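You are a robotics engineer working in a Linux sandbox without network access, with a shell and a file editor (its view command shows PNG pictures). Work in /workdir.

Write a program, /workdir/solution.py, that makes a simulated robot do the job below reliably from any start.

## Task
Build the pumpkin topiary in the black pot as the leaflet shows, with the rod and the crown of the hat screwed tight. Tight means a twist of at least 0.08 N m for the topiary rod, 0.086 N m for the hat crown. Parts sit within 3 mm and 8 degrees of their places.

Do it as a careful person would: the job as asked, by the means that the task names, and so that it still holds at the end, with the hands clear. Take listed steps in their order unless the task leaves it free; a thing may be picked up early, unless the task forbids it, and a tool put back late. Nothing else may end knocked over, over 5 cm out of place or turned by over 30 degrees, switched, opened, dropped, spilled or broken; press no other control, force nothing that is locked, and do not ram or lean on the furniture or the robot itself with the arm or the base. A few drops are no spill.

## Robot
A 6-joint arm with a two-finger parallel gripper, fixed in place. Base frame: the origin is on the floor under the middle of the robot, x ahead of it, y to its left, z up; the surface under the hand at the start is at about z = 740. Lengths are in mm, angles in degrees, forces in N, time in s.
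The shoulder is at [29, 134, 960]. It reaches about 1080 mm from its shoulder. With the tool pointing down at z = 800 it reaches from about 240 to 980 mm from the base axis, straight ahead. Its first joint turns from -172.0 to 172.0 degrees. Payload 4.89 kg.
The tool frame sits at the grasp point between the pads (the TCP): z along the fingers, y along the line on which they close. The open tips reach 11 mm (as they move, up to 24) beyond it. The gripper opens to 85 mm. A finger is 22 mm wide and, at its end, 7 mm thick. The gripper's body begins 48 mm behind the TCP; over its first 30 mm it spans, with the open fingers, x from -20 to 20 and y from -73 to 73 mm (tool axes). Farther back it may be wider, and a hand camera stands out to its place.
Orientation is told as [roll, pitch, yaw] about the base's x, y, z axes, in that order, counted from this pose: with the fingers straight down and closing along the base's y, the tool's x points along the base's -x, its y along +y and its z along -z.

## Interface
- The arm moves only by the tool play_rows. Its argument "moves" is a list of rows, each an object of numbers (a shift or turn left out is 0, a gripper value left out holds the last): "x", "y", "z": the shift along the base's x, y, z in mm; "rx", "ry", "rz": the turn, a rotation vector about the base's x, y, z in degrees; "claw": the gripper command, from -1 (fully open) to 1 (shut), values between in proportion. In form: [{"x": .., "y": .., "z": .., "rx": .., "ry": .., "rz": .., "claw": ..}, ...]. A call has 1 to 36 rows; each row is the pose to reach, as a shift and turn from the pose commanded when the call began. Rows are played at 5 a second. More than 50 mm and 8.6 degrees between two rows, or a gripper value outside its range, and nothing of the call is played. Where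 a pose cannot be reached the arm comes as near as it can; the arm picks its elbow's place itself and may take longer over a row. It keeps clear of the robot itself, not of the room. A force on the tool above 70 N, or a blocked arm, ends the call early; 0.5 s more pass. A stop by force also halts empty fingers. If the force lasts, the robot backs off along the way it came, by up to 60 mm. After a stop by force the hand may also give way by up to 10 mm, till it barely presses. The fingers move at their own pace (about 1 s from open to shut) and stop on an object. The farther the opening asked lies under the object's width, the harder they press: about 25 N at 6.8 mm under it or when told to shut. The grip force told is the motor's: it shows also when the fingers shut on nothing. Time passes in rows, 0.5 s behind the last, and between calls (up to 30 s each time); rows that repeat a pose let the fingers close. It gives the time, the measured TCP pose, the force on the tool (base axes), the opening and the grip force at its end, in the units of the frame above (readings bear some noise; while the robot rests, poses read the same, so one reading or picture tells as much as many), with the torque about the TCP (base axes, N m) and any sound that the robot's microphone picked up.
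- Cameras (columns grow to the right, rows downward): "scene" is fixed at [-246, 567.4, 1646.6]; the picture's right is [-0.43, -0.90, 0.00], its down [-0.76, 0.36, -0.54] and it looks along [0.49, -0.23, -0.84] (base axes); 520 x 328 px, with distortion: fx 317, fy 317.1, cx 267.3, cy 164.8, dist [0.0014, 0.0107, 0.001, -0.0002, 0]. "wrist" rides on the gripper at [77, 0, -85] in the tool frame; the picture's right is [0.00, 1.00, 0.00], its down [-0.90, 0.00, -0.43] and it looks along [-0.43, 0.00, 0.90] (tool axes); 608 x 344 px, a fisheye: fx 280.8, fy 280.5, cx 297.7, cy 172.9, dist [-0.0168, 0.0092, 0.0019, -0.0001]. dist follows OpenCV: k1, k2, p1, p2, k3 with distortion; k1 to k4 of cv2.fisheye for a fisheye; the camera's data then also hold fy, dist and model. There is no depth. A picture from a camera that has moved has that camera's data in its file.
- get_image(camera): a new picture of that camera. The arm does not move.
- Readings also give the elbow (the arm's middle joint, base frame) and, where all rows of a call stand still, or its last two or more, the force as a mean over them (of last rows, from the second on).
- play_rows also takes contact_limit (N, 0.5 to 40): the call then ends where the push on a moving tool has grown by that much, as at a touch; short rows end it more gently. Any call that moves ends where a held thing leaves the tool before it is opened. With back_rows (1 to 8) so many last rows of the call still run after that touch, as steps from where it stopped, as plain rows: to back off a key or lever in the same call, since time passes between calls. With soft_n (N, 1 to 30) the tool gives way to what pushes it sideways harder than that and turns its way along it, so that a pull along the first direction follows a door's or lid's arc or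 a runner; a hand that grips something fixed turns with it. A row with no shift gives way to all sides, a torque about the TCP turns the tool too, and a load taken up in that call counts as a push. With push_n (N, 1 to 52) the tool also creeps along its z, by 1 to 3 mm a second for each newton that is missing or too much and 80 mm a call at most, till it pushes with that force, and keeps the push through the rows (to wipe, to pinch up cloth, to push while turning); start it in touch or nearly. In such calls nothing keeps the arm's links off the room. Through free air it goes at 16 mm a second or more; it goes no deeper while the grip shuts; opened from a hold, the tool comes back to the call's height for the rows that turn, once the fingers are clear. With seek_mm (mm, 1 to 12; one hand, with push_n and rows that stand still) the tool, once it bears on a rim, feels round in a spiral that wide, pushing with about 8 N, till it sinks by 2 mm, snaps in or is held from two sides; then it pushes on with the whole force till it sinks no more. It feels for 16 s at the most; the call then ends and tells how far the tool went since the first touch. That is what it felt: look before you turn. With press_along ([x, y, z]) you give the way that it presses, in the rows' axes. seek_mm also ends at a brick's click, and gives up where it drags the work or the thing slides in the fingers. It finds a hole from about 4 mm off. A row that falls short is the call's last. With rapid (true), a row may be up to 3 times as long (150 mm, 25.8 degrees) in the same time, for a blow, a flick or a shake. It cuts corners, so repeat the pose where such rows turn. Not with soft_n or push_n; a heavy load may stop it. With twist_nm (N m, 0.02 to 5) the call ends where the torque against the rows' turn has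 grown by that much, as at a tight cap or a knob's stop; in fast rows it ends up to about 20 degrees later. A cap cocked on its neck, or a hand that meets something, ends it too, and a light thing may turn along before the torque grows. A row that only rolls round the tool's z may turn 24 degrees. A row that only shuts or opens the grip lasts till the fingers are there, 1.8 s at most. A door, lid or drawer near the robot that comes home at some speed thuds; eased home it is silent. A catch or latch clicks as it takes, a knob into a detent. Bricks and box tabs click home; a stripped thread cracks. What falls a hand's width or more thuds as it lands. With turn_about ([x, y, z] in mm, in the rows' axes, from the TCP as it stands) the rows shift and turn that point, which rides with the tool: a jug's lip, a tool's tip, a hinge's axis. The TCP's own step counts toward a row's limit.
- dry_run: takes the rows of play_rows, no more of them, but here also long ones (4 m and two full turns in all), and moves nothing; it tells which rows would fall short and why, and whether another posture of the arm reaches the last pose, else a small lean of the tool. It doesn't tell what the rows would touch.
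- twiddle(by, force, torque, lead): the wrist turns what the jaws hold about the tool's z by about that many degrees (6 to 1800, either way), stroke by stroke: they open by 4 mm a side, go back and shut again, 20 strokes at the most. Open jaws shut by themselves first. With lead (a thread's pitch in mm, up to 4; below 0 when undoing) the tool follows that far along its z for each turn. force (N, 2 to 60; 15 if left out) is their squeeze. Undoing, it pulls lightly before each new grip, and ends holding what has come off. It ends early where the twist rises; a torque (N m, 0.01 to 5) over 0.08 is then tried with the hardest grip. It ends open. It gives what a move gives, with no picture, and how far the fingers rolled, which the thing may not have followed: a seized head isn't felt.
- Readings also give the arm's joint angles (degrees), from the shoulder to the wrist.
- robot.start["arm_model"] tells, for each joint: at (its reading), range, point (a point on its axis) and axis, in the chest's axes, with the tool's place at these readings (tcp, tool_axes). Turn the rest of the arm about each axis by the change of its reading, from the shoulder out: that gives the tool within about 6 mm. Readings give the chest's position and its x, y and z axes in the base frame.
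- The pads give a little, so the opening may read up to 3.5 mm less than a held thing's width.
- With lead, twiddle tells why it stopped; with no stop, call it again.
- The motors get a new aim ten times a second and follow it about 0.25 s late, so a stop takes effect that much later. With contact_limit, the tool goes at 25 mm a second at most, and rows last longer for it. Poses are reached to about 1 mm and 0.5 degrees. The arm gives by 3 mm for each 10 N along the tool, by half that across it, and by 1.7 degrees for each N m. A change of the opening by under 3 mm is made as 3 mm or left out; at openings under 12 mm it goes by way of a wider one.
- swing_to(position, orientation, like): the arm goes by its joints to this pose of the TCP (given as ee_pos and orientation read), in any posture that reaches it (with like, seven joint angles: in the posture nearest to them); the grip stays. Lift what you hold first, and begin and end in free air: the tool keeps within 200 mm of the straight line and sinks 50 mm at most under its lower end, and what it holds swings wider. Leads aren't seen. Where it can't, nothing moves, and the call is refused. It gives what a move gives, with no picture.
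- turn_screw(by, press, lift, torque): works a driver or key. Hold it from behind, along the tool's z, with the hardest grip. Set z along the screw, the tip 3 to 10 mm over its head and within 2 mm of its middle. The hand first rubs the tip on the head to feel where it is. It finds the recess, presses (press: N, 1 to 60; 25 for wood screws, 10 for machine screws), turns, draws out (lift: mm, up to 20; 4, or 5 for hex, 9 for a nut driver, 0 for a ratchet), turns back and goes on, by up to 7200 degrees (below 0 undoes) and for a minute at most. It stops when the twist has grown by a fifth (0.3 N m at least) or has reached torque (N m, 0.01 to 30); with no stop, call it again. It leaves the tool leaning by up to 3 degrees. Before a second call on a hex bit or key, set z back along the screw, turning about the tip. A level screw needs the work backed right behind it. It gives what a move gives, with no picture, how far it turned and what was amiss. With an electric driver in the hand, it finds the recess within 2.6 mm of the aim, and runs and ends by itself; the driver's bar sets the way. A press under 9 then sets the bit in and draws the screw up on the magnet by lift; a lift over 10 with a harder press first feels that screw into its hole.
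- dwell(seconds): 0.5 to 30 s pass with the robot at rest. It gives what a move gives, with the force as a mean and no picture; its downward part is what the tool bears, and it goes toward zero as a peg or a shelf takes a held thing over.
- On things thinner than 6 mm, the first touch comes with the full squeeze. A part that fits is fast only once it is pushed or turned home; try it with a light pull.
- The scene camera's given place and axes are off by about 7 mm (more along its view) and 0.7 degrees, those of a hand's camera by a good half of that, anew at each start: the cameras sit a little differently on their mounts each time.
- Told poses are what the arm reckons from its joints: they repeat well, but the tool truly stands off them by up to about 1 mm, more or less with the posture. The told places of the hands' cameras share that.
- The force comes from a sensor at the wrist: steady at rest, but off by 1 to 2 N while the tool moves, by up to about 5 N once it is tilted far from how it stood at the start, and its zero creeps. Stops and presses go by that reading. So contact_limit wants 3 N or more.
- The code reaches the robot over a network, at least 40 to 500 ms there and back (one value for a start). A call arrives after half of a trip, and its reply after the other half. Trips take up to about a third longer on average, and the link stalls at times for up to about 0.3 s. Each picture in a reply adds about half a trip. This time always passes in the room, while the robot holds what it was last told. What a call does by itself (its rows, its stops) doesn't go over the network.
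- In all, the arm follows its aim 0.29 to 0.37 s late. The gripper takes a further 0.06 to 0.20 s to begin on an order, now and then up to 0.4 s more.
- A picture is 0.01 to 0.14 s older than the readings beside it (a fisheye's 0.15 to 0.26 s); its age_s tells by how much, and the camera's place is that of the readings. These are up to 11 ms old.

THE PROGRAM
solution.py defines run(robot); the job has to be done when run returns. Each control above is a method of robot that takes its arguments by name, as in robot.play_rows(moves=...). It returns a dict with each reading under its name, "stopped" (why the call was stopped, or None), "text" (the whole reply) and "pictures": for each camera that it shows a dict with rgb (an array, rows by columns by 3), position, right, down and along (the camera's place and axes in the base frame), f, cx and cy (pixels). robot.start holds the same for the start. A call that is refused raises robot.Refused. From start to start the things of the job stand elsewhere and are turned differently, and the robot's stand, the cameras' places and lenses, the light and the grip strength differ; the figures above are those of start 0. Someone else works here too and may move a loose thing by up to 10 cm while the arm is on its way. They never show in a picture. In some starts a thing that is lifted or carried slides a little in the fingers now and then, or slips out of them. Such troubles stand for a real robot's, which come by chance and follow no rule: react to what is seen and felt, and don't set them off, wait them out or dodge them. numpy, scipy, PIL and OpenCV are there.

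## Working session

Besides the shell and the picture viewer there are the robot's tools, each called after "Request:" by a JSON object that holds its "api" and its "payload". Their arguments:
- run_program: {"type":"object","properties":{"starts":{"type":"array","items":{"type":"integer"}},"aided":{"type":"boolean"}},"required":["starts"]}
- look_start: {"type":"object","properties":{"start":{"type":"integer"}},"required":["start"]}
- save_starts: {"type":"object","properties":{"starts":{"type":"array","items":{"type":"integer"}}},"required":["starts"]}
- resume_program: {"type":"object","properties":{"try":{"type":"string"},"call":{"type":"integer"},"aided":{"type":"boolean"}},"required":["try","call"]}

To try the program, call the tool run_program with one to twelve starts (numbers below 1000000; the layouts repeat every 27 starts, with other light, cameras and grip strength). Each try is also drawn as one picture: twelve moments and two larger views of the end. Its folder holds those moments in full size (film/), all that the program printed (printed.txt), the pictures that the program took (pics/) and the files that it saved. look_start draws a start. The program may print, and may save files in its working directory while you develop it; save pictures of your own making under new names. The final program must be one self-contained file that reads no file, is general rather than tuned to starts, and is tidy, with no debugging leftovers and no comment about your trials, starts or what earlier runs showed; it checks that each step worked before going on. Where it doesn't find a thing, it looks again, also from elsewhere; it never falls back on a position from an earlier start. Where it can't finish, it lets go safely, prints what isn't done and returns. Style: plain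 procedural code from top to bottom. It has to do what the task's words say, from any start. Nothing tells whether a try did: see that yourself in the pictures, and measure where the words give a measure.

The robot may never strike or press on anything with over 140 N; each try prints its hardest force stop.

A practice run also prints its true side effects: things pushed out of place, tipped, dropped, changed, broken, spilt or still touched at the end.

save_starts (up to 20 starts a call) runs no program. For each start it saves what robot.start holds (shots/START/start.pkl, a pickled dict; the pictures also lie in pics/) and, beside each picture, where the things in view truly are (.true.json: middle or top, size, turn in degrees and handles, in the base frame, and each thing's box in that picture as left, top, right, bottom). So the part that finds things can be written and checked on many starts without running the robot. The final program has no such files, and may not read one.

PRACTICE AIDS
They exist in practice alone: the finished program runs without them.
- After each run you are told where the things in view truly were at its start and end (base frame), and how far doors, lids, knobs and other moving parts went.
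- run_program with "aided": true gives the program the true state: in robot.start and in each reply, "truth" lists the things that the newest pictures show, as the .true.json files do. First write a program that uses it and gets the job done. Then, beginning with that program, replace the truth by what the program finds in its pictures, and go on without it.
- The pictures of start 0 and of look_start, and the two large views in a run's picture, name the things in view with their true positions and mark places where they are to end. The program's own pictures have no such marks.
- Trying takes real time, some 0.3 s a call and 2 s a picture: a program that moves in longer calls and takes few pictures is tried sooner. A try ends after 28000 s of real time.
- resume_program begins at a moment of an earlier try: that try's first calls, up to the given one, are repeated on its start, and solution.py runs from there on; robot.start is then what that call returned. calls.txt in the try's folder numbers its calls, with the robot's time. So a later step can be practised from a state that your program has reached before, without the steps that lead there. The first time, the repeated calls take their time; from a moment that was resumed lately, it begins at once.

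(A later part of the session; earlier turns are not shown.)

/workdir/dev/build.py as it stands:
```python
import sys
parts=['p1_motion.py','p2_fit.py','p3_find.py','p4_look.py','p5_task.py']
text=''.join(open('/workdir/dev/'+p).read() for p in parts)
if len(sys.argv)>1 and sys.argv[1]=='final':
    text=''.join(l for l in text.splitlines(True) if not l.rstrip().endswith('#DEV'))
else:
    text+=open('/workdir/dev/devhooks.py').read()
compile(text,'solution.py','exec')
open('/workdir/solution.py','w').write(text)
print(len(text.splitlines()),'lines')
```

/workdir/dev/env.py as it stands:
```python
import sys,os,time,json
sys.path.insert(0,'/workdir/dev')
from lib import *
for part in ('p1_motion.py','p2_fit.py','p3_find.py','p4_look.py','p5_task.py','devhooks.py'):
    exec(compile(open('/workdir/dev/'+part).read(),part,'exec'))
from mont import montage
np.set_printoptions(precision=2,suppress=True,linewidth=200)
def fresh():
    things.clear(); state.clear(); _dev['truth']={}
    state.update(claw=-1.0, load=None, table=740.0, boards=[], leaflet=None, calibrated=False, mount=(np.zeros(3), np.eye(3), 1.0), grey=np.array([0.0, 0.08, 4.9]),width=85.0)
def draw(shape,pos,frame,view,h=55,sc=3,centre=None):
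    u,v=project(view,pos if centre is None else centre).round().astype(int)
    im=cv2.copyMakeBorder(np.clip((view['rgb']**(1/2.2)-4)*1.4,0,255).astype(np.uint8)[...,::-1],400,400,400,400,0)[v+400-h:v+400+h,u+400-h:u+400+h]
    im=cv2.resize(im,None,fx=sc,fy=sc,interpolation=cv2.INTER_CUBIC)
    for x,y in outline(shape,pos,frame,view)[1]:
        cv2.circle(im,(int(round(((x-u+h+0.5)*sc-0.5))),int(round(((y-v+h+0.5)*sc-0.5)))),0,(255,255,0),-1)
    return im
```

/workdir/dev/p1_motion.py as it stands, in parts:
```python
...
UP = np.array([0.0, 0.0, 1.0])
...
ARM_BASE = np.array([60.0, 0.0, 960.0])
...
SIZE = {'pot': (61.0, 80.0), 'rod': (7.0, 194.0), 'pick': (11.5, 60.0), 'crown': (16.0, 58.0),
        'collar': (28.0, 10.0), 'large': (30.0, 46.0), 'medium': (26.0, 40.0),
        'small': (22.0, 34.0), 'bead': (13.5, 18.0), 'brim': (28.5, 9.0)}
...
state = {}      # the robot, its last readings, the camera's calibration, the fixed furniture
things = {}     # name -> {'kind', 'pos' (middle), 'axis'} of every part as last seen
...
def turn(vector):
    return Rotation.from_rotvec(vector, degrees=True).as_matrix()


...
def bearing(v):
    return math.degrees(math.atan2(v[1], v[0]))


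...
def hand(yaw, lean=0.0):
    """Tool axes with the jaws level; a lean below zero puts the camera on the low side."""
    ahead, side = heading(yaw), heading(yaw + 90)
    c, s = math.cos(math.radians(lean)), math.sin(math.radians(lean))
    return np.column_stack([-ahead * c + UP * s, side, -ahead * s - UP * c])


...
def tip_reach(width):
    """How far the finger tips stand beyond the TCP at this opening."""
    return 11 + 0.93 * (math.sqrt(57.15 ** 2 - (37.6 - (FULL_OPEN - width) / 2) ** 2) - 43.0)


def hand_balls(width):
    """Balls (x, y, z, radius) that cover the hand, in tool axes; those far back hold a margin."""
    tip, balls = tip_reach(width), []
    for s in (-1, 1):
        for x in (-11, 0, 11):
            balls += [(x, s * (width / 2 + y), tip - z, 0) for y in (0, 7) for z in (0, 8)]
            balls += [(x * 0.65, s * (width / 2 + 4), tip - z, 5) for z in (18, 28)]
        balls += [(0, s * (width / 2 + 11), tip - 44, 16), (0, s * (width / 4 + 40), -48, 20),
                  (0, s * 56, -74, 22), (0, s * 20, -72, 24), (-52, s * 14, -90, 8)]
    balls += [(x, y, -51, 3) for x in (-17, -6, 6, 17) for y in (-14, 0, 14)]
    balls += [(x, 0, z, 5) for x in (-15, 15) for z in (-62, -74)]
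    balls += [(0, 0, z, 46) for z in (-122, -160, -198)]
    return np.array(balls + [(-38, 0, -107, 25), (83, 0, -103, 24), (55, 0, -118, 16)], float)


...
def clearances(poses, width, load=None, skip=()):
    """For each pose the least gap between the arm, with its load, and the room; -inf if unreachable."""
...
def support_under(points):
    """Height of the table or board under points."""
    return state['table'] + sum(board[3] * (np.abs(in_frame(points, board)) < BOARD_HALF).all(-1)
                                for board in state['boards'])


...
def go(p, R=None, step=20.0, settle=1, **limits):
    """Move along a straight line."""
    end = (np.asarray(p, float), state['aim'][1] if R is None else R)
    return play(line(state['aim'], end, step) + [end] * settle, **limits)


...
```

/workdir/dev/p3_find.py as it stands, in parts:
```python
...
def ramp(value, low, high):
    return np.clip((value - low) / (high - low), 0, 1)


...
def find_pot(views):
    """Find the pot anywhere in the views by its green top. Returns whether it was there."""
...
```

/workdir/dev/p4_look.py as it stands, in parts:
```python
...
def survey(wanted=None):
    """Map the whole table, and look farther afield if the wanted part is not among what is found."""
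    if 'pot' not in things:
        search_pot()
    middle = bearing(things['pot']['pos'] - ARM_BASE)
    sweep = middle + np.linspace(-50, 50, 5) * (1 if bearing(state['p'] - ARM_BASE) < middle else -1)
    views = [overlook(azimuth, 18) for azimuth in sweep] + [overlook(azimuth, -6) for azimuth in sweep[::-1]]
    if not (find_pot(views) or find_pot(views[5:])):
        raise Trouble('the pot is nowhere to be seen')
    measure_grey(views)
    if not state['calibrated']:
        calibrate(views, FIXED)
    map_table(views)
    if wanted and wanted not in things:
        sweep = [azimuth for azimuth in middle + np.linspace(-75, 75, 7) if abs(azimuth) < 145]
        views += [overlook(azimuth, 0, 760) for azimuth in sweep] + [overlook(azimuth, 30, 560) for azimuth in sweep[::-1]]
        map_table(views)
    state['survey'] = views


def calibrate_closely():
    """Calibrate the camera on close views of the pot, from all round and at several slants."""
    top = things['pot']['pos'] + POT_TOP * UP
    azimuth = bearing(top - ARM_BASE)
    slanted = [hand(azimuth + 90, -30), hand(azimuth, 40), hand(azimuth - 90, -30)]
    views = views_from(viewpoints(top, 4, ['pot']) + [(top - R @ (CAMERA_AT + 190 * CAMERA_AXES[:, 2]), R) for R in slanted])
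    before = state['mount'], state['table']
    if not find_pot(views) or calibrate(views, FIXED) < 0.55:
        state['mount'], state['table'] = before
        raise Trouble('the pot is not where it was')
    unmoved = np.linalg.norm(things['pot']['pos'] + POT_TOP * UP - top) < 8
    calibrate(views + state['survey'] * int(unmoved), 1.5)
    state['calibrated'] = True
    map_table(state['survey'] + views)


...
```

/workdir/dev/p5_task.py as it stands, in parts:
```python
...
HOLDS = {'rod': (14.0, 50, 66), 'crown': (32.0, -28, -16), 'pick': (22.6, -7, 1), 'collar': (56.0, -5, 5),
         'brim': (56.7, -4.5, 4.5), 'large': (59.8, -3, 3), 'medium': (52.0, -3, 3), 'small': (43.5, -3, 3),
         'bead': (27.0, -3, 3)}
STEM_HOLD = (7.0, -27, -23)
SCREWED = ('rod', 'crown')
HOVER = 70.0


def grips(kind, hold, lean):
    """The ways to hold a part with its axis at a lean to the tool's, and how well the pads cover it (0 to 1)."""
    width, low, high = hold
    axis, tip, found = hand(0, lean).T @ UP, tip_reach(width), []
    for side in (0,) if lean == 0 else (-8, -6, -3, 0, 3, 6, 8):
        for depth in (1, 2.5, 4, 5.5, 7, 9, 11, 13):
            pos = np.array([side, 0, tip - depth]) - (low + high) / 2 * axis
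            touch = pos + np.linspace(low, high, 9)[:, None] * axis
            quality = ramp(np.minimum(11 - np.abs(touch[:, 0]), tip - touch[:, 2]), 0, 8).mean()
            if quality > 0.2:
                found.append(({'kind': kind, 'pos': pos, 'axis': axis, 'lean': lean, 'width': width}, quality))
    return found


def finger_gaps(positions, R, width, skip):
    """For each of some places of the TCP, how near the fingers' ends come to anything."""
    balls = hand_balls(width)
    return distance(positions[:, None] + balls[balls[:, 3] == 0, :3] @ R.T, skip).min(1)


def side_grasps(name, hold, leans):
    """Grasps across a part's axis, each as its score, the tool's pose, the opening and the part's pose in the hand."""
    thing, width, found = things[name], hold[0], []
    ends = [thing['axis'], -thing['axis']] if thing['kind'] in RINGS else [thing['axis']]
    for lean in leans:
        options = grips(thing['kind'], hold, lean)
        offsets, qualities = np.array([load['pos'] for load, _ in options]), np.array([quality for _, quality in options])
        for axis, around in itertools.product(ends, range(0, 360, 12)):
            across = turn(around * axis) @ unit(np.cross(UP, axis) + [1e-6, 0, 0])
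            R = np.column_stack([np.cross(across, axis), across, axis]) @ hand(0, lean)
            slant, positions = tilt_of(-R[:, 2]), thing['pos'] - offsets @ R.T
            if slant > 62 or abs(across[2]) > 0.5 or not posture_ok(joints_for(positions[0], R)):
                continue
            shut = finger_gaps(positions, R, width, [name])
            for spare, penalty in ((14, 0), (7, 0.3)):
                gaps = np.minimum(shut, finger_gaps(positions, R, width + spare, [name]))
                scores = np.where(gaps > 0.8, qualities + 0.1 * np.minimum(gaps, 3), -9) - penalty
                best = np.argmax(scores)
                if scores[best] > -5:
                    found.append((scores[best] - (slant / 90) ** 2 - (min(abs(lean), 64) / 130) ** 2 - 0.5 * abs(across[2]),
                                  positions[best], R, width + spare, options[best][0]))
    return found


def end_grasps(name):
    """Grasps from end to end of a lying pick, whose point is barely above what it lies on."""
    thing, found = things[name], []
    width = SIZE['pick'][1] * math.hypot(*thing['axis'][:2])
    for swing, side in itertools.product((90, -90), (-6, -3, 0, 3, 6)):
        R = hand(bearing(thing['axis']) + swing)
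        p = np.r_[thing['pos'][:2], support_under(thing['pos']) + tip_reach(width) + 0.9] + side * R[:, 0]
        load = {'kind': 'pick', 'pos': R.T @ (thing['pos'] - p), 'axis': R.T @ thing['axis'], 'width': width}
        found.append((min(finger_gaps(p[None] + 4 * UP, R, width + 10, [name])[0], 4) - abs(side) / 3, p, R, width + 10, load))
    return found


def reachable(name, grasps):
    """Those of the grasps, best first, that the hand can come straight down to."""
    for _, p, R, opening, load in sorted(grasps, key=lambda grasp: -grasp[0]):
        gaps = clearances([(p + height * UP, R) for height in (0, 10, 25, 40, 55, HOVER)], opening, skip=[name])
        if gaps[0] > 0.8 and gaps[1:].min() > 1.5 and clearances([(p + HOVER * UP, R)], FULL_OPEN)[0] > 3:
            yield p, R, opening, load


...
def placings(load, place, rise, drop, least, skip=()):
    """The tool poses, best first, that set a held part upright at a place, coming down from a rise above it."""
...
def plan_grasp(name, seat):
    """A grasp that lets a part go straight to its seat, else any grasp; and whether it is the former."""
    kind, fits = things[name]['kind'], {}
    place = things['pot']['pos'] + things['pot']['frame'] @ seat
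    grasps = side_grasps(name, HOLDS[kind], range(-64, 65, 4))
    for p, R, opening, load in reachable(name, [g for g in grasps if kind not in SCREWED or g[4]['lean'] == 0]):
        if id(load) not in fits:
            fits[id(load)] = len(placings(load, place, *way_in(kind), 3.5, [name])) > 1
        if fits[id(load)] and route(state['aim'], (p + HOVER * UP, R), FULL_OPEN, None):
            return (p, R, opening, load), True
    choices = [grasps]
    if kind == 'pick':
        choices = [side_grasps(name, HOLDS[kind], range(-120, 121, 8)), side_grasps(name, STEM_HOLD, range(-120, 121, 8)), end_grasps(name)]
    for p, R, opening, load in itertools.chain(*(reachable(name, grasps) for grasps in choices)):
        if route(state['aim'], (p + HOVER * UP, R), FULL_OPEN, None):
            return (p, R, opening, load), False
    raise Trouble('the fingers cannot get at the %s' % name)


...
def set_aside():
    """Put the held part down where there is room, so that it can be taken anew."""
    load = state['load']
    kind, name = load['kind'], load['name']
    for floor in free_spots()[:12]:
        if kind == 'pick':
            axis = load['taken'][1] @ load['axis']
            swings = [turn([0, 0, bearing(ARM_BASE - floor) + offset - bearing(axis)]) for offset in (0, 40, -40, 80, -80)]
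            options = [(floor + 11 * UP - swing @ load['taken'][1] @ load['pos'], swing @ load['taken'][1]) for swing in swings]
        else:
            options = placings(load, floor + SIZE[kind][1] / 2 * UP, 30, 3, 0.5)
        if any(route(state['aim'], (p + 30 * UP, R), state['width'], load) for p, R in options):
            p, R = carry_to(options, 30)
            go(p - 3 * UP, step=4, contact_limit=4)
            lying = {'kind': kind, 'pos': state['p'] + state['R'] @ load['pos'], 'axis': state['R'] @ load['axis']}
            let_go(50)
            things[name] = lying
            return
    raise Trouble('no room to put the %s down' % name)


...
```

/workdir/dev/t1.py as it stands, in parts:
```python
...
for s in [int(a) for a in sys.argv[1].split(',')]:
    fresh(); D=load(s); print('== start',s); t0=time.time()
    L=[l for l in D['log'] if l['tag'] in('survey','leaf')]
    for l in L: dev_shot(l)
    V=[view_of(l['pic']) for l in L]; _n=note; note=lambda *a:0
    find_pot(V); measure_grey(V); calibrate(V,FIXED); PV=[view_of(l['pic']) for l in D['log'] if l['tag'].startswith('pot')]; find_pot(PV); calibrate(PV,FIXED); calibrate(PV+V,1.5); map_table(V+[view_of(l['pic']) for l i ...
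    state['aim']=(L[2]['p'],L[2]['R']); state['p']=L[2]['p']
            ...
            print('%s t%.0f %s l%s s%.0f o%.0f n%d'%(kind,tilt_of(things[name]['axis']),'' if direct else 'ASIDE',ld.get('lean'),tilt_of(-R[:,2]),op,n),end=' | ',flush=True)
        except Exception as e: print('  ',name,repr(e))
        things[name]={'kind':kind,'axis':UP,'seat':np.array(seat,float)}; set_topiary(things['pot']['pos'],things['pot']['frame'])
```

```bash
cd /workdir/dev; python3 - <<'EOF'
p='/workdir/dev/p5_task.py'; s=open(p).read()
a=s.index("def grips("); b=s.index("def finger_gaps")
s=s[:a]+'''def grips(kind, hold, lean, upright):
    """The ways to hold a part with its axis at a lean to the tool's, and how good each is (up to 1).

    A part that is to be set down upright may not be held with the fingers' ends far below its foot.
    """
    width, low, high = hold
    axis, tip, found = hand(0, lean).T @ UP, tip_reach(width), []
    foot = 10.0 if kind == 'pick' else SIZE[kind][1] / 2
    for side in (0,) if lean == 0 else (-8, -6, -3, 0, 3, 6, 8):
        for depth in (1, 2.5, 4, 5.5, 7, 9, 11, 13):
            pos = np.array([side, 0, tip - depth]) - (low + high) / 2 * axis
            touch = pos + np.linspace(low, high, 9)[:, None] * axis
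            quality = ramp(np.minimum(11 - np.abs(touch[:, 0]), tip - touch[:, 2]), 0, 8).mean()
            below = upright * max(0.0, ((pos - [[-11, 0, tip], [11, 0, tip]]) @ axis).max() - foot + 1)
            if quality > 0.2 and below < DROPS.get(kind, 3.0) - 1:
                found.append(({'kind': kind, 'pos': pos, 'axis': axis, 'lean': lean, 'width': width}, quality - 0.08 * below))
    return found


'''+s[b:]
s=s.replace("SCREWED = ('rod', 'crown')\n","SCREWED = ('rod', 'crown')\nDROPS = {'pick': 6.0}\n")
s=s.replace("def side_grasps(name, hold, leans):","def side_grasps(name, hold, leans, upright):").replace("options = grips(thing['kind'], hold, lean)\n","options = grips(thing['kind'], hold, lean, upright)\n        if not options:\n            continue\n")
s=s.replace("range(-64, 65, 4))","range(-64, 65, 4), True)").replace("range(-120, 121, 8))","range(-120, 121, 8), False)")
open(p,'w').write(s)
p='/workdir/dev/t1.py'; s=open(p).read()
s=s.replace("; _n=note; note=lambda *a:0","; import env; env.note=lambda *a:0")
s=s.replace("        t0=time.time()\n        try:\n","        t0=time.time()\n        try:\n            assert kind in sys.argv[2]\n").replace("except Exception as e:","except AssertionError: pass\n        except Exception as e:")
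s=s.replace("print('== start',s)","print('\\n==',s,end=' ')").replace("print('table',state['table'],end=' ')","").replace("; print('%.0fs'%(time.time()-t0))","")
s=s.replace("print('  ',name,repr(e))","print('  ',name,repr(e),[(g[0],clearances([(g[1]+h*UP,g[2]) for h in (0,10,25,70)],g[3],skip=[name])) for g in end_grasps(name)][:5])")
open(p,'w').write(s)
EOF
(python3 t1.py 0,1,2,3,4,6,8 pick,bead,collar > o1.txt 2>&1 &) ; python3 t1.py 10,12,13,14,19,21,23 pick,bead,collar > o2.txt 2>&1; sleep 15; cat o1.txt o2.txt
```

```text
== 0 pick t104 ASIDE l-112 s8 o37 n0 | pick t103 ASIDE l96 s7 o14 n0 | collar t17  l-40 s23 o70 n13 | bead t0  l32 s32 o41 n43 | bead t0  l-32 s32 o41 n41 | 
== 1 pick t104 ASIDE l-104 s0 o21 n0 |    second pick Trouble('the fingers cannot get at the second pick') [(np.float64(-16.081854073808103), array([-14.08, -12.62,   2.38,  35.74])), (np.float64(-12.20314901880046), array([-11.2 , -11.2 ,   2.38,  37.46])), (np.float64(-8.324443963792817), array([-8.79, -8.32,  2.38, 39.29])), (np.float64(-6.445738908785145), array([-5.91, -5.45,  2.38, 41.22])), (np.float64(-4.567033853777488), array([-3.03, -2.57,  2.38, 43.23]))]
collar t20  l-40 s23 o70 n11 | bead t0  l32 s32 o41 n32 | bead t0  l-32 s32 o41 n28 | 
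== 2 pick t103 ASIDE l96 s7 o14 n0 |    second pick Trouble('the fingers cannot get at the second pick') [(np.float64(-3.4971466003835303), array([-2.13, -1.5 ,  2.38, 47.38])), (np.float64(-5.4390570125131745), array([-5.08, -4.44,  2.38, 44.87])), (np.float64(-7.380967424642819), array([-8.02, -7.38,  2.38, 42.19])), (np.float64(-11.322877836772463), array([-10.32, -10.32,   2.38,  39.55])), (np.float64(-15.264788248902121), array([-13.26, -12.62,   2.38,  36.95]))]
collar t18  l-40 s24 o70 n14 | bead t0  l32 s32 o41 n42 | bead t86  l-64 s30 o41 n36 | 
== 3 pick t104  l-64 s40 o37 n25 | pick t0  l0 s0 o37 n42 | collar t0  l-40 s40 o70 n16 | bead t0  l32 s32 o41 n35 | bead t0  l-32 s32 o41 n29 | 
== 4 pick t104  l-64 s40 o37 n34 | pick t103 ASIDE l104 s1 o21 n0 | collar t17  l-40 s24 o70 n13 | bead t0  l32 s32 o41 n42 | bead t41  l-32 s9 o41 n40 | 
== 6 pick t103 ASIDE l-104 s1 o30 n0 | pick t0  l0 s0 o37 n42 | collar t24  l-40 s17 o70 n16 | bead t86  l-64 s22 o41 n32 | bead t0  l-32 s32 o41 n41 | 
== 8 pick t104  l-64 s40 o37 n18 | pick t0  l0 s0 o37 n42 | collar t0  l-40 s40 o70 n11 | bead t0  l32 s32 o41 n32 | bead t0  l32 s32 o41 n32 | 
== 10 pick t103  l-64 s39 o37 n27 | pick t0  l0 s0 o37 n42 | collar t0  l-40 s40 o70 n10 | bead t0  l32 s32 o41 n36 | bead t0  l-32 s32 o41 n39 | 
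== 12 pick t104 ASIDE l-104 s0 o37 n0 | pick t105 ASIDE l104 s23 o37 n0 | collar t0  l-40 s40 o70 n14 | bead t0  l32 s32 o41 n42 | bead t0  l32 s32 o41 n42 | 
== 13 pick t104 ASIDE l-104 s0 o37 n0 | pick t104 ASIDE l120 s16 o30 n0 | collar t0  l-40 s40 o70 n14 | bead t0  l32 s32 o41 n42 | bead t0  l32 s32 o41 n42 | 
== 14 pick t104  l-64 s40 o37 n23 | pick t0  l0 s0 o37 n42 | collar t0  l-40 s40 o70 n14 | bead t0  l32 s32 o41 n37 | bead t94  l-64 s22 o41 n26 | 
== 19 pick t103  l-64 s39 o37 n36 | pick t103 ASIDE l96 s7 o21 n0 | collar t22  l-52 s30 o70 n9 | bead t0  l32 s32 o41 n42 | bead t79  l64 s15 o41 n27 | 
== 21 pick t104 ASIDE l-104 s23 o30 n0 | pick t104 ASIDE l-104 s0 o37 n0 | collar t0  l-40 s40 o70 n16 | bead t0  l32 s32 o41 n42 | bead t83  l-64 s19 o41 n36 | 
== 23 pick t104  l-64 s40 o37 n27 | pick t104 ASIDE l-120 s19 o30 n0 | collar t0  l-40 s40 o70 n13 | bead t0  l32 s32 o41 n42 | bead t0  l32 s32 o41 n42 | 
```

```bash
cd /workdir/dev; python3 - <<'EOF'
p='/workdir/dev/p5_task.py'; s=open(p).read()
a=s.index("def end_grasps("); b=s.index("def reachable")
s=s[:a]+'''def end_grasps(name):
    """Grasps from end to end of a part that lies on its side; a pick's point is barely above what it lies on."""
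    thing, found = things[name], []
    kind, length = thing['kind'], SIZE[thing['kind']][1]
    for swing, skew, side in itertools.product((90, -90), (0, 5, -5, 10, -10) if kind == 'pick' else (0,), range(-8, 9, 2)):
        R = hand(bearing(thing['axis']) + swing + skew)
        width, across = length * abs(thing['axis'] @ R[:, 1]), abs(side) + length / 2 * abs(thing['axis'] @ R[:, 0])
        height = support_under(thing['pos']) + 0.9 if kind == 'pick' else thing['pos'][2] - 11
        p = np.r_[thing['pos'][:2], height + tip_reach(width)] + side * R[:, 0]
        load = {'kind': kind, 'pos': R.T @ (thing['pos'] - p), 'axis': R.T @ thing['axis'], 'width': width, 'upright': False}
        if across < 9.5 and width < 70 and abs(thing['axis'][2]) < 0.35:
            found.append((min(finger_gaps(p[None] + 4 * UP, R, width + 10, [name])[0], 4) - across / 3, p, R, width + 10, load))
    return found


'''+s[b:]
s=s.replace("""            for spare, penalty in ((14, 0), (7, 0.3)):
                gaps = np.minimum(shut, finger_gaps(positions, R, width + spare, [name]))
""","""            for spare, aside, penalty in [(14, 0, 0), (7, 0, 0.3)] + [(14, 5.5, 0.6), (14, -5.5, 0.6)] * (not upright):
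                gaps = np.minimum(shut, finger_gaps(positions + aside * across, R, width + spare, [name]))
""").replace("positions[best], R, width + spare","positions[best] + aside * across, R, width + spare")
s=s.replace("'lean': lean, 'width': width}, quality - 0.08 * below))","'lean': lean, 'width': width, 'upright': upright},\n                              quality - 0.08 * below))")
s=s.replace("""    choices = [grasps]
    if kind == 'pick':
        choices = [side_grasps(name, HOLDS[kind], range(-120, 121, 8), False), side_grasps(name, STEM_HOLD, range(-120, 121, 8), False), end_grasps(name)]
""","""    choices = [grasps, end_grasps(name)]
    if kind == 'pick':
        choices[:1] = [side_grasps(name, hold, range(-120, 121, 8), False) for hold in (HOLDS[kind], STEM_HOLD)]
""")
s=s.replace("""        if kind == 'pick':
            axis = load['taken'][1] @ load['axis']
            swings = [turn([0, 0, bearing(ARM_BASE - floor) + offset - bearing(axis)]) for offset in (0, 40, -40, 80, -80)]
            options = [(floor + 11 * UP - swing @ load['taken'][1] @ load['pos'], swing @ load['taken'][1]) for swing in swings]
        else:
            options = placings(load, floor + SIZE[kind][1] / 2 * UP, 30, 3, 0.5)
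""","""        if load['upright']:
            options = placings(load, floor + SIZE[kind][1] / 2 * UP + 3 * UP, 30, 3, 0.5)
        else:
            taken = load['taken'][1]
            swung = [turn([0, 0, bearing(ARM_BASE - floor) + offset - bearing(taken @ load['axis'])]) @ taken
                     for offset in (0, 30, -30, 60, -60, 90, -90)]
            options = [(floor + (SIZE[kind][0] + 3) * UP - R @ load['pos'], R) for R in swung]
""").replace("go(p - 3 * UP, step=4, contact_limit=4)","go(p - 7 * UP, step=3, contact_limit=4)")
open(p,'w').write(s)
p='/workdir/dev/p1_motion.py'; s=open(p).read()
s=s.replace("(x * 0.65, s *","(x * 0.55, s *")
open(p,'w').write(s)
p='/workdir/dev/p4_look.py'; s=open(p).read()
s=s.replace("""    unmoved = np""","""    find_pot(views)
    unmoved = np""")
open(p,'w').write(s)
EOF
(python3 t1.py 0,1,2,4 pick > o1.txt 2>&1 &) ; python3 t1.py 12,13,21 pick > o2.txt 2>&1; sleep 20; cat o1.txt o2.txt; python3 build.py
```

```text
== 0 pick t104 ASIDE l-112 s8 o37 n0 | pick t103 ASIDE l96 s7 o14 n0 | 
== 1 pick t104 ASIDE l-72 s34 o37 n0 | pick t103 ASIDE lNone s0 o68 n0 | 
== 2 pick t103 ASIDE l96 s7 o14 n0 | pick t103 ASIDE l-96 s7 o21 n0 | 
== 4 pick t104  l-64 s40 o37 n34 | pick t103 ASIDE l112 s9 o37 n0 | 
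== 12 pick t104 ASIDE l-104 s0 o37 n0 | pick t105 ASIDE l104 s23 o37 n0 | 
== 13 pick t104 ASIDE l-104 s0 o37 n0 | pick t104 ASIDE l96 s8 o30 n0 | 
== 21 pick t104 ASIDE l-104 s0 o37 n0 | pick t104 ASIDE l-104 s0 o37 n0 | 1384 lines
```

Request:
{"api": "run_program", "payload": {"starts": [8,0,15], "aided": true}}

```text
start 8: the program ran to its end; ended at 1973 s after 745 calls; force stops 0; side effects: none; picture: runs/016_start8/film.png
truly, at the start (base frame, mm): topiary pot middle [363.0, 326.0, 780.0], turned 93.0 degrees; leaf collar middle [288.0, 754.0, 745.0], turned 110.0 degrees; large bored pumpkin middle [-31.0, 451.0, 763.0], turned 82.0 degrees; spacer bead middle [57.0, 590.0, 761.0], turned -34.0 degrees; medium bored pumpkin middle [81.0, 409.0, 766.0], turned 99.0 degrees; spacer bead middle [173.0, 491.0, 761.0], turned -93.0 degrees; small bored pumpkin middle [501.0, 221.0, 783.0], turned -47.0 degrees; hat brim middle [241.0, 612.0, 757.0], turned -56.0 degrees; candy corn pick middle [648.0, 60.0, 751.0], turned -131.0 degrees; candy corn pick middle [511.0, 93.0, 776.0], turned -47.0 degrees; topiary rod middle [625.0, 206.0, 841.0], turned -47.0 degrees; hat crown middle [439.0, 163.0, 795.0], turned -47.0 degrees; topiary fittings board middle [532.0, 187.0, 753.0], turned -47.0 degrees; topiary leaflet middle [560.0, 582.0, 873.0], turned -46.0 degrees
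truly, at the end (base frame, mm): topiary pot middle [371.0, 332.0, 780.0], turned 55.0 degrees; leaf collar middle [371.0, 332.0, 825.0], turned -48.0 degrees; large bored pumpkin middle [372.0, 332.0, 853.0], turned -5.0 degrees; spacer bead middle [371.0, 333.0, 885.0], turned -31.0 degrees; medium bored pumpkin middle [372.0, 333.0, 914.0], turned -174.0 degrees; spacer bead middle [372.0, 333.0, 943.0], turned 27.0 degrees; small bored pumpkin middle [372.0, 333.0, 969.0], turned 123.0 degrees; hat brim middle [238.0, 612.0, 757.0], turned -56.0 degrees; candy corn pick middle [345.0, 293.0, 830.0], turned 87.0 degrees; candy corn pick middle [398.0, 371.0, 830.0], turned -30.0 degrees; topiary rod middle [371.0, 332.0, 908.0], turned 171.0 degrees; hat crown middle [439.0, 163.0, 795.0], turned -47.0 degrees; topiary parts board middle [166.0, 571.0, 746.0], turned -44.0 degrees; topiary leaflet middle [560.0, 582.0, 873.0], turned -46.0 degrees
ch [1.2 -1.0 0.0] [1.5 -0.9 -18.9] (0.20 0.00 0.60)
1670 #152 touch [1.5 0.5 0.0] [1.3 0.6 -15.5] (0.30 0.00 0.10)
1676 #152 touch [1.0 -1.5 0.0] [1.1 -1.2 -18.8] (0.90 -0.40 0.10)
1683 #152 touch [1.8 -1.5 0.0] [1.6 -1.4 -15.6] (0.50 0.50 -0.70)
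1689 #152 touch [0.2 -1.8 0.0] [0.6 -1.4 -15.7] (1.30 0.40 -1.10)
1696 #152 touch [1.8 0.0 0.0] [1.4 -0.1 -15.8] (1.30 0.10 -1.30)
1702 #152 touch [0.5 -0.2 0.0] [1.0 -0.2 -18.6] (0.60 -0.20 0.60)
1709 #152 touch [2.5 -0.2 0.0] [2.7 -0.3 -14.9] (0.40 0.40 -0.60)
1715 #152 touch [0.2 1.0 0.0] [0.6 0.3 -15.7] (1.10 -0.80 -0.10)
1721 #152 touch [0.5 -2.2 0.0] [1.0 -1.9 -15.5] (0.80 0.40 -0.20)
1728 #152 touch [0.2 -0.8 0.0] [0.9 -0.9 -18.6] (0.30 0.30 0.30)
1730 #152 TROUBLE the hat brim does not find its way in
1802 #162 find_pot 0.37 0.57 [371.8 332.8 778.9]
1802 #162 board 0.88 0.71 [166.1 572.3 136.0 12.0] err[0.1 1.3 0.0]
1802 #162 board 0.87 0.74 [532.2 187.6 132.8 26.0] err[0.2 0.6 -0.2]
1802 #162 brim (0.75 0.00 0.00) (err[1.0 0.4 -1.2]t0)
1802 #162 crown (0.77 0.00 0.00) (err[0.1 -0.2 -1.6]t0)
1829 #166 locate hat brim 4 0.86 0.00 err[0.6 0.2 -1.6]t0
1834 #167 hover 0.83 1.00 [0.0 -0.2 -0.8] lean 0 slant 0 [0.0 0.0 17.0] 70.70
1844 #167 grip 56.10 26.80 [0.4 0.2 0.3] (0.70 -0.40 -0.30)
1847 #168 in hand 0.74 [-1.0 -0.5 1.8] [-0.0 0.4 0.0] w56.1 err[0.4 0.9 -1.6]t0
1856 #169 in hand 0.71 [-0.3 0.4 1.9] [-0.1 0.6 0.0] w56.1 err[0.8 0.0 -0.4]t1
1856 #169 over pot 0.44 [0.9 -0.8 0.0] [29.8 -4.3 114.5 110.2 90.0 29.8]
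1862 #169 touch [0.0 0.0 0.0] [-0.5 0.0 -16.0] (0.40 -0.20 -0.80)
1868 #169 touch [0.8 0.0 0.0] [1.0 -0.2 -15.9] (0.60 0.30 -0.90)
1874 #169 touch [0.2 1.2 0.0] [0.4 1.6 -14.1] (1.50 0.10 -0.30)
1881 #169 touch [0.0 -1.2 0.0] [0.1 -1.2 -18.8] (1.10 -0.40 -0.30)
1888 #169 touch [-0.2 -1.8 0.0] [0.0 -1.4 -16.0] (0.80 0.60 -1.60)
1894 #169 touch [-1.2 -1.0 0.0] [-0.9 -1.1 -15.8] (1.90 0.20 -0.60)
1901 #169 touch [1.2 -1.5 0.0] [0.6 -1.2 -16.0] (0.40 0.10 -0.90)
1908 #169 touch [0.2 -0.2 0.0] [0.3 -0.3 -18.6] (0.70 0.00 0.30)
1914 #169 touch [1.8 -1.5 0.0] [1.7 -1.3 -14.9] (0.40 0.70 -0.60)
1921 #169 touch [0.0 0.5 0.0] [-0.3 0.3 -15.5] (0.50 -0.20 -0.70)
1927 #169 touch [-1.5 -1.2 0.0] [-1.2 -0.7 -15.1] (1.20 0.50 -0.40)
1933 #169 touch [0.2 -0.2 0.0] [0.0 -0.2 -16.0] (0.50 0.00 -1.20)
1940 #169 touch [-0.2 -2.0 0.0] [-0.4 -2.0 -15.5] (0.90 1.10 -0.60)
1946 #169 touch [1.5 -1.5 0.0] [1.1 -1.7 -15.2] (0.10 0.80 -0.10)
1948 #169 TROUBLE the hat brim does not find its way in
Not done: hat brim, hat crown

start 0: the program ran to its end; ended at 1084 s after 421 calls; force stops 0; side effects: topiary large on the floor; picture: runs/016_start0/film.png
truly, at the start (base frame, mm): topiary pot middle [356.0, 412.0, 780.0], turned -150.0 degrees; leaf collar middle [244.0, 654.0, 753.0], turned -70.0 degrees; large bored pumpkin middle [13.0, 546.0, 775.0], turned -150.0 degrees; spacer bead middle [19.0, 633.0, 749.0], turned -40.0 degrees; medium bored pumpkin middle [177.0, 520.0, 772.0], turned 122.0 degrees; spacer bead middle [191.0, 407.0, 749.0], turned -22.0 degrees; small bored pumpkin middle [493.0, 200.0, 783.0], turned -45.0 degrees; hat brim middle [156.0, 718.0, 754.0], turned -144.0 degrees; candy corn pick middle [582.0, 65.0, 751.0], turned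 -66.0 degrees; candy corn pick middle [358.0, 49.0, 751.0], turned -29.0 degrees; topiary rod middle [617.0, 190.0, 841.0], turned -45.0 degrees; hat crown middle [433.0, 139.0, 795.0], turned -45.0 degrees; topiary fittings board middle [525.0, 167.0, 753.0], turned -45.0 degrees
truly, at the end (base frame, mm): topiary pot middle [359.0, 420.0, 780.0], turned 162.0 degrees; leaf collar middle [358.0, 421.0, 825.0], turned 79.0 degrees; large bored pumpkin middle [-1349.0, -969.0, 23.0], turned -98.0 degrees; spacer bead middle [19.0, 633.0, 749.0], turned -40.0 degrees; medium bored pumpkin middle [177.0, 520.0, 772.0], turned 122.0 degrees; spacer bead middle [191.0, 407.0, 749.0], turned -22.0 degrees; small bored pumpkin middle [493.0, 200.0, 783.0], turned -45.0 degrees; hat brim middle [156.0, 718.0, 754.0], turned -144.0 degrees; candy corn pick middle [403.0, 405.0, 830.0], turned -137.0 degrees; candy corn pick middle [325.0, 446.0, 831.0], turned 154.0 degrees; topiary rod middle [358.0, 420.0, 908.0], turned 166.0 degrees; hat crown middle [433.0, 140.0, 795.0], turned -45.0 degrees
#82 DONE leaf collar
 831 #86 locate large pumpkin 4 0.73 0.00 err[0.8 0.2 0.2]t0
 845 #87 hover 0.67 1.00 [-0.1 0.2 0.3] lean -40 slant 40 [0.0 0.0 7.8] 73.80
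 853 #87 grip 59.70 24.10 [0.3 -0.1 0.1] (-0.70 0.40 0.10)
 856 #88 in hand 0.64 [0.7 0.5 -1.2] [0.1 2.0 -0.0] w59.7 err[0.9 0.3 0.3]t0
 859 #88 TROUBLE stopped in row 11: the held thing left the tool; the commanded pose is now the measured one
 903 #98 find_pot 0.69 0.70 [359.1 420.0 780.2]
 903 #98 board 0.87 0.73 [142.4 553.0 134.8 12.0] err[1.4 1.0 -0.2]
 903 #98 board 0.86 0.78 [524.4 167.5 135.3 26.0] err[-0.6 -0.5 0.3]
 903 #98 large () ()
 903 #98 small (0.85) (err[-0.4 -1.1 -0.2]t0)
 903 #98 brim (0.79 0.00 0.00) (err[1.8 -0.3 -0.1]t20)
 903 #98 crown (0.79 0.00 0.00) (err[-0.3 -1.2 0.3]t0)
 903 #98 bead (0.60 0.52) (err[1.6 -0.3 1.7]t0 err[0.7 0.0 1.1]t180)
 903 #98 medium (0.63 0.21 0.18) (err[1.5 -0.6 -0.8]t0)
 969 #112 board 0.88 0.72 [142.4 553.0 134.8 12.0] err[1.4 1.0 -0.2]
 969 #112 board 0.87 0.77 [524.4 167.5 135.3 26.0] err[-0.6 -0.5 0.3]
 969 #112 large () ()
 969 #112 small (0.87) (err[-0.6 -1.0 -0.0]t0)
 969 #112 brim (0.78 0.15 0.00) (err[1.7 -0.1 -0.7]t20)
 969 #112 crown (0.75 0.00 0.00) (err[-0.1 -1.2 0.4]t0)
 969 #112 bead (0.59 0.38) (err[1.4 -0.1 1.0]t0 err[0.7 0.0 0.9]t180)
 969 #112 medium (0.61 0.26 0.18) (err[1.3 -0.6 -0.9]t0)
 969 #112 TROUBLE the large pumpkin is nowhere to be seen
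1015 #122 find_pot 0.69 0.70 [359.0 419.9 780.2]
1015 #122 board 0.87 0.73 [142.5 552.8 134.8 12.0] err[1.5 0.8 -0.2]
1015 #122 board 0.86 0.77 [524.3 167.4 135.3 26.0] err[-0.7 -0.6 0.3]
1015 #122 large () ()
1015 #122 small (0.84) (err[-0.4 -1.4 -0.4]t0)
1015 #122 brim (0.76 0.00 0.00) (err[1.8 -0.5 -0.1]t20)
1015 #122 crown (0.81 0.00 0.00) (err[-0.4 -1.3 -0.1]t0)
1015 #122 bead (0.61 0.55) (err[1.7 -0.4 1.7]t0 err[0.8 0.1 1.2]t180)
1015 #122 medium (0.64 0.22 0.19) (err[1.5 -0.7 -0.9]t0)
1074 #136 board 0.88 0.72 [142.5 552.9 134.8 12.0] err[1.5 0.9 -0.2]
1074 #136 board 0.87 0.77 [524.4 167.3 135.3 26.0] err[-0.6 -0.7 0.3]
1074 #136 large () ()
1074 #136 small (0.86) (err[-0.6 -1.2 -0.2]t0)
1074 #136 brim (0.77 0.14 0.00) (err[1.8 -0.2 -0.8]t20)
1074 #136 crown (0.75 0.00 0.00) (err[-0.2 -1.5 0.3]t0)
1074 #136 bead (0.61 0.42) (err[1.6 -0.2 0.6]t0 err[0.9 0.2 1.0]t180)
1074 #136 medium (0.61 0.28 0.19) (err[1.5 -0.6 -0.9]t0)
1074 #136 TROUBLE the large pumpkin is nowhere to be seen
Not done: large pumpkin, first bead, medium pumpkin, second bead, small pumpkin, hat brim, hat crown

start 15: the program ran to its end; ended at 1583 s after 678 calls; force stops 0; side effects: none; picture: runs/016_start15/film.png
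truly, at the start (base frame, mm): topiary pot middle [323.0, 542.0, 780.0], turned 93.0 degrees; leaf collar middle [357.0, 778.0, 745.0], turned 139.0 degrees; large bored pumpkin middle [52.0, 671.0, 775.0], turned 170.0 degrees; spacer bead middle [67.0, 801.0, 749.0], turned 162.0 degrees; medium bored pumpkin middle [119.0, 594.0, 772.0], turned -26.0 degrees; spacer bead middle [230.0, 632.0, 754.0], turned 91.0 degrees; small bored pumpkin middle [553.0, 363.0, 783.0], turned -42.0 degrees; hat brim middle [128.0, 866.0, 752.0], turned 144.0 degrees; candy corn pick middle [628.0, 297.0, 776.0], turned -42.0 degrees; candy corn pick middle [574.0, 237.0, 776.0], turned -42.0 degrees; topiary rod middle [677.0, 359.0, 841.0], turned -42.0 degrees; hat crown middle [496.0, 300.0, 795.0], turned -42.0 degrees; topiary fittings board middle [587.0, 332.0, 753.0], turned -42.0 degrees
truly, at the end (base frame, mm): topiary pot middle [324.0, 542.0, 780.0], turned 92.0 degrees; leaf collar middle [324.0, 542.0, 825.0], turned 65.0 degrees; large bored pumpkin middle [324.0, 543.0, 853.0], turned 60.0 degrees; spacer bead middle [324.0, 542.0, 885.0], turned -71.0 degrees; medium bored pumpkin middle [324.0, 542.0, 914.0], turned -161.0 degrees; hat brim middle [129.0, 867.0, 752.0], turned 146.0 degrees; candy corn pick middle [322.0, 589.0, 830.0], turned 46.0 degrees; candy corn pick middle [326.0, 495.0, 830.0], turned 12.0 degrees; topiary parts board middle [153.0, 719.0, 746.0], turned -40.0 degrees
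[-0.1 -0.9 -16.6] (0.00 0.70 -0.70)
1316 #147 touch [-0.5 1.5 0.0] [-0.5 1.1 -16.0] (0.10 -1.00 0.30)
1321 #147 touch [-0.2 -2.5 0.0] [0.0 -2.1 -15.4] (0.40 0.80 0.10)
1327 #147 touch [1.2 0.2 0.0] [0.7 0.2 -16.2] (-0.50 0.40 0.40)
1332 #147 touch [-2.0 0.0 0.0] [-1.2 0.1 -17.1] (0.60 -0.10 -0.80)
1338 #147 touch [-2.0 -0.5 0.0] [-1.1 -0.3 -17.2] (1.40 0.90 -1.00)
1344 #147 touch [-2.2 -0.8 0.0] [-1.3 -0.4 -17.0] (2.00 0.60 -0.80)
1350 #147 touch [-2.5 -0.5 0.0] [-1.7 -0.4 -16.4] (1.40 0.90 0.60)
1355 #147 touch [0.5 1.2 0.0] [0.4 1.0 -16.3] (-0.30 -0.40 0.00)
1361 #147 touch [-1.8 1.0 0.0] [-1.1 1.0 -16.4] (0.70 -0.90 0.40)
1367 #147 touch [0.0 -0.5 0.0] [-0.3 0.1 -19.3] (0.10 0.20 1.50)
1368 #147 TROUBLE the hat brim does not find its way in
1427 #157 find_pot 0.45 0.60 [324.1 542.3 779.3]
1427 #157 board 0.88 0.73 [153.1 720.1 139.7 12.0] err[0.1 1.1 -0.3]
1427 #157 board 0.86 0.78 [587.0 333.5 138.1 26.0] err[-0.0 1.5 0.1]
1427 #157 brim (0.78 0.00 0.00) (err[0.8 -0.4 -0.4]t17)
1427 #157 crown (0.86 0.00 0.00) (err[0.8 0.4 -1.2]t0)
1451 #161 locate hat brim 4 0.82 17.80 err[0.4 0.2 -0.8]t17
1463 #162 hover 0.84 1.00 [-0.1 -0.1 -0.3] lean -4 slant 14 [3.0 0.0 15.5] 70.70
1471 #162 grip 56.40 42.70 [-0.1 0.4 0.9] (0.30 0.00 0.40)
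1474 #163 in hand 0.72 [-0.8 -0.2 0.7] [0.5 0.1 -0.0] w56.4 err[-0.2 -0.6 -1.7]t17
1481 #164 in hand 0.71 [-1.2 0.2 0.5] [0.5 0.2 -0.0] w56.4 err[0.0 0.0 -1.3]t1
1481 #164 over pot 0.49 [-0.6 -0.3 0.0] [51.3 14.2 95.4 113.6 90.2 3.3]
1486 #164 touch [0.0 0.0 0.0] [-0.1 0.2 -19.5] (0.10 -0.10 1.00)
1492 #164 touch [0.5 -0.8 0.0] [0.3 -0.6 -19.4] (-0.20 -0.10 1.20)
1498 #164 touch [1.0 0.5 0.0] [1.1 0.2 -16.3] (-0.70 -0.10 0.40)
1504 #164 touch [-1.2 -0.8 0.0] [-0.8 -0.2 -19.5] (0.10 -0.10 1.20)
1510 #164 touch [-1.2 -1.5 0.0] [-0.9 -1.0 -17.1] (0.50 1.20 -1.20)
1516 #164 touch [0.2 1.5 0.0] [0.2 1.2 -16.3] (-0.40 -0.50 0.40)
1521 #164 touch [-1.8 0.2 0.0] [-1.2 0.3 -17.2] (1.00 -0.20 -0.80)
1527 #164 touch [0.2 -1.8 0.0] [-0.2 -1.0 -17.1] (0.50 1.10 -1.30)
1532 #164 touch [1.0 -1.5 0.0] [1.2 -1.1 -15.9] (-0.40 0.50 0.10)
1538 #164 touch [-2.0 -0.5 0.0] [-0.9 -0.5 -17.1] (1.10 0.40 -0.70)
1544 #164 touch [-1.0 1.0 0.0] [-0.7 1.3 -16.3] (0.30 -0.60 0.60)
1549 #164 touch [-2.2 -0.8 0.0] [-1.3 -0.2 -16.9] (1.20 0.80 -0.80)
1555 #164 touch [0.0 0.0 0.0] [0.1 0.5 -19.6] (0.20 0.10 0.70)
1561 #164 touch [1.8 0.8 0.0] [1.7 0.6 -15.5] (-0.50 -0.30 0.10)
1562 #164 TROUBLE the hat brim does not find its way in
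Not done: hat brim, hat crown
```

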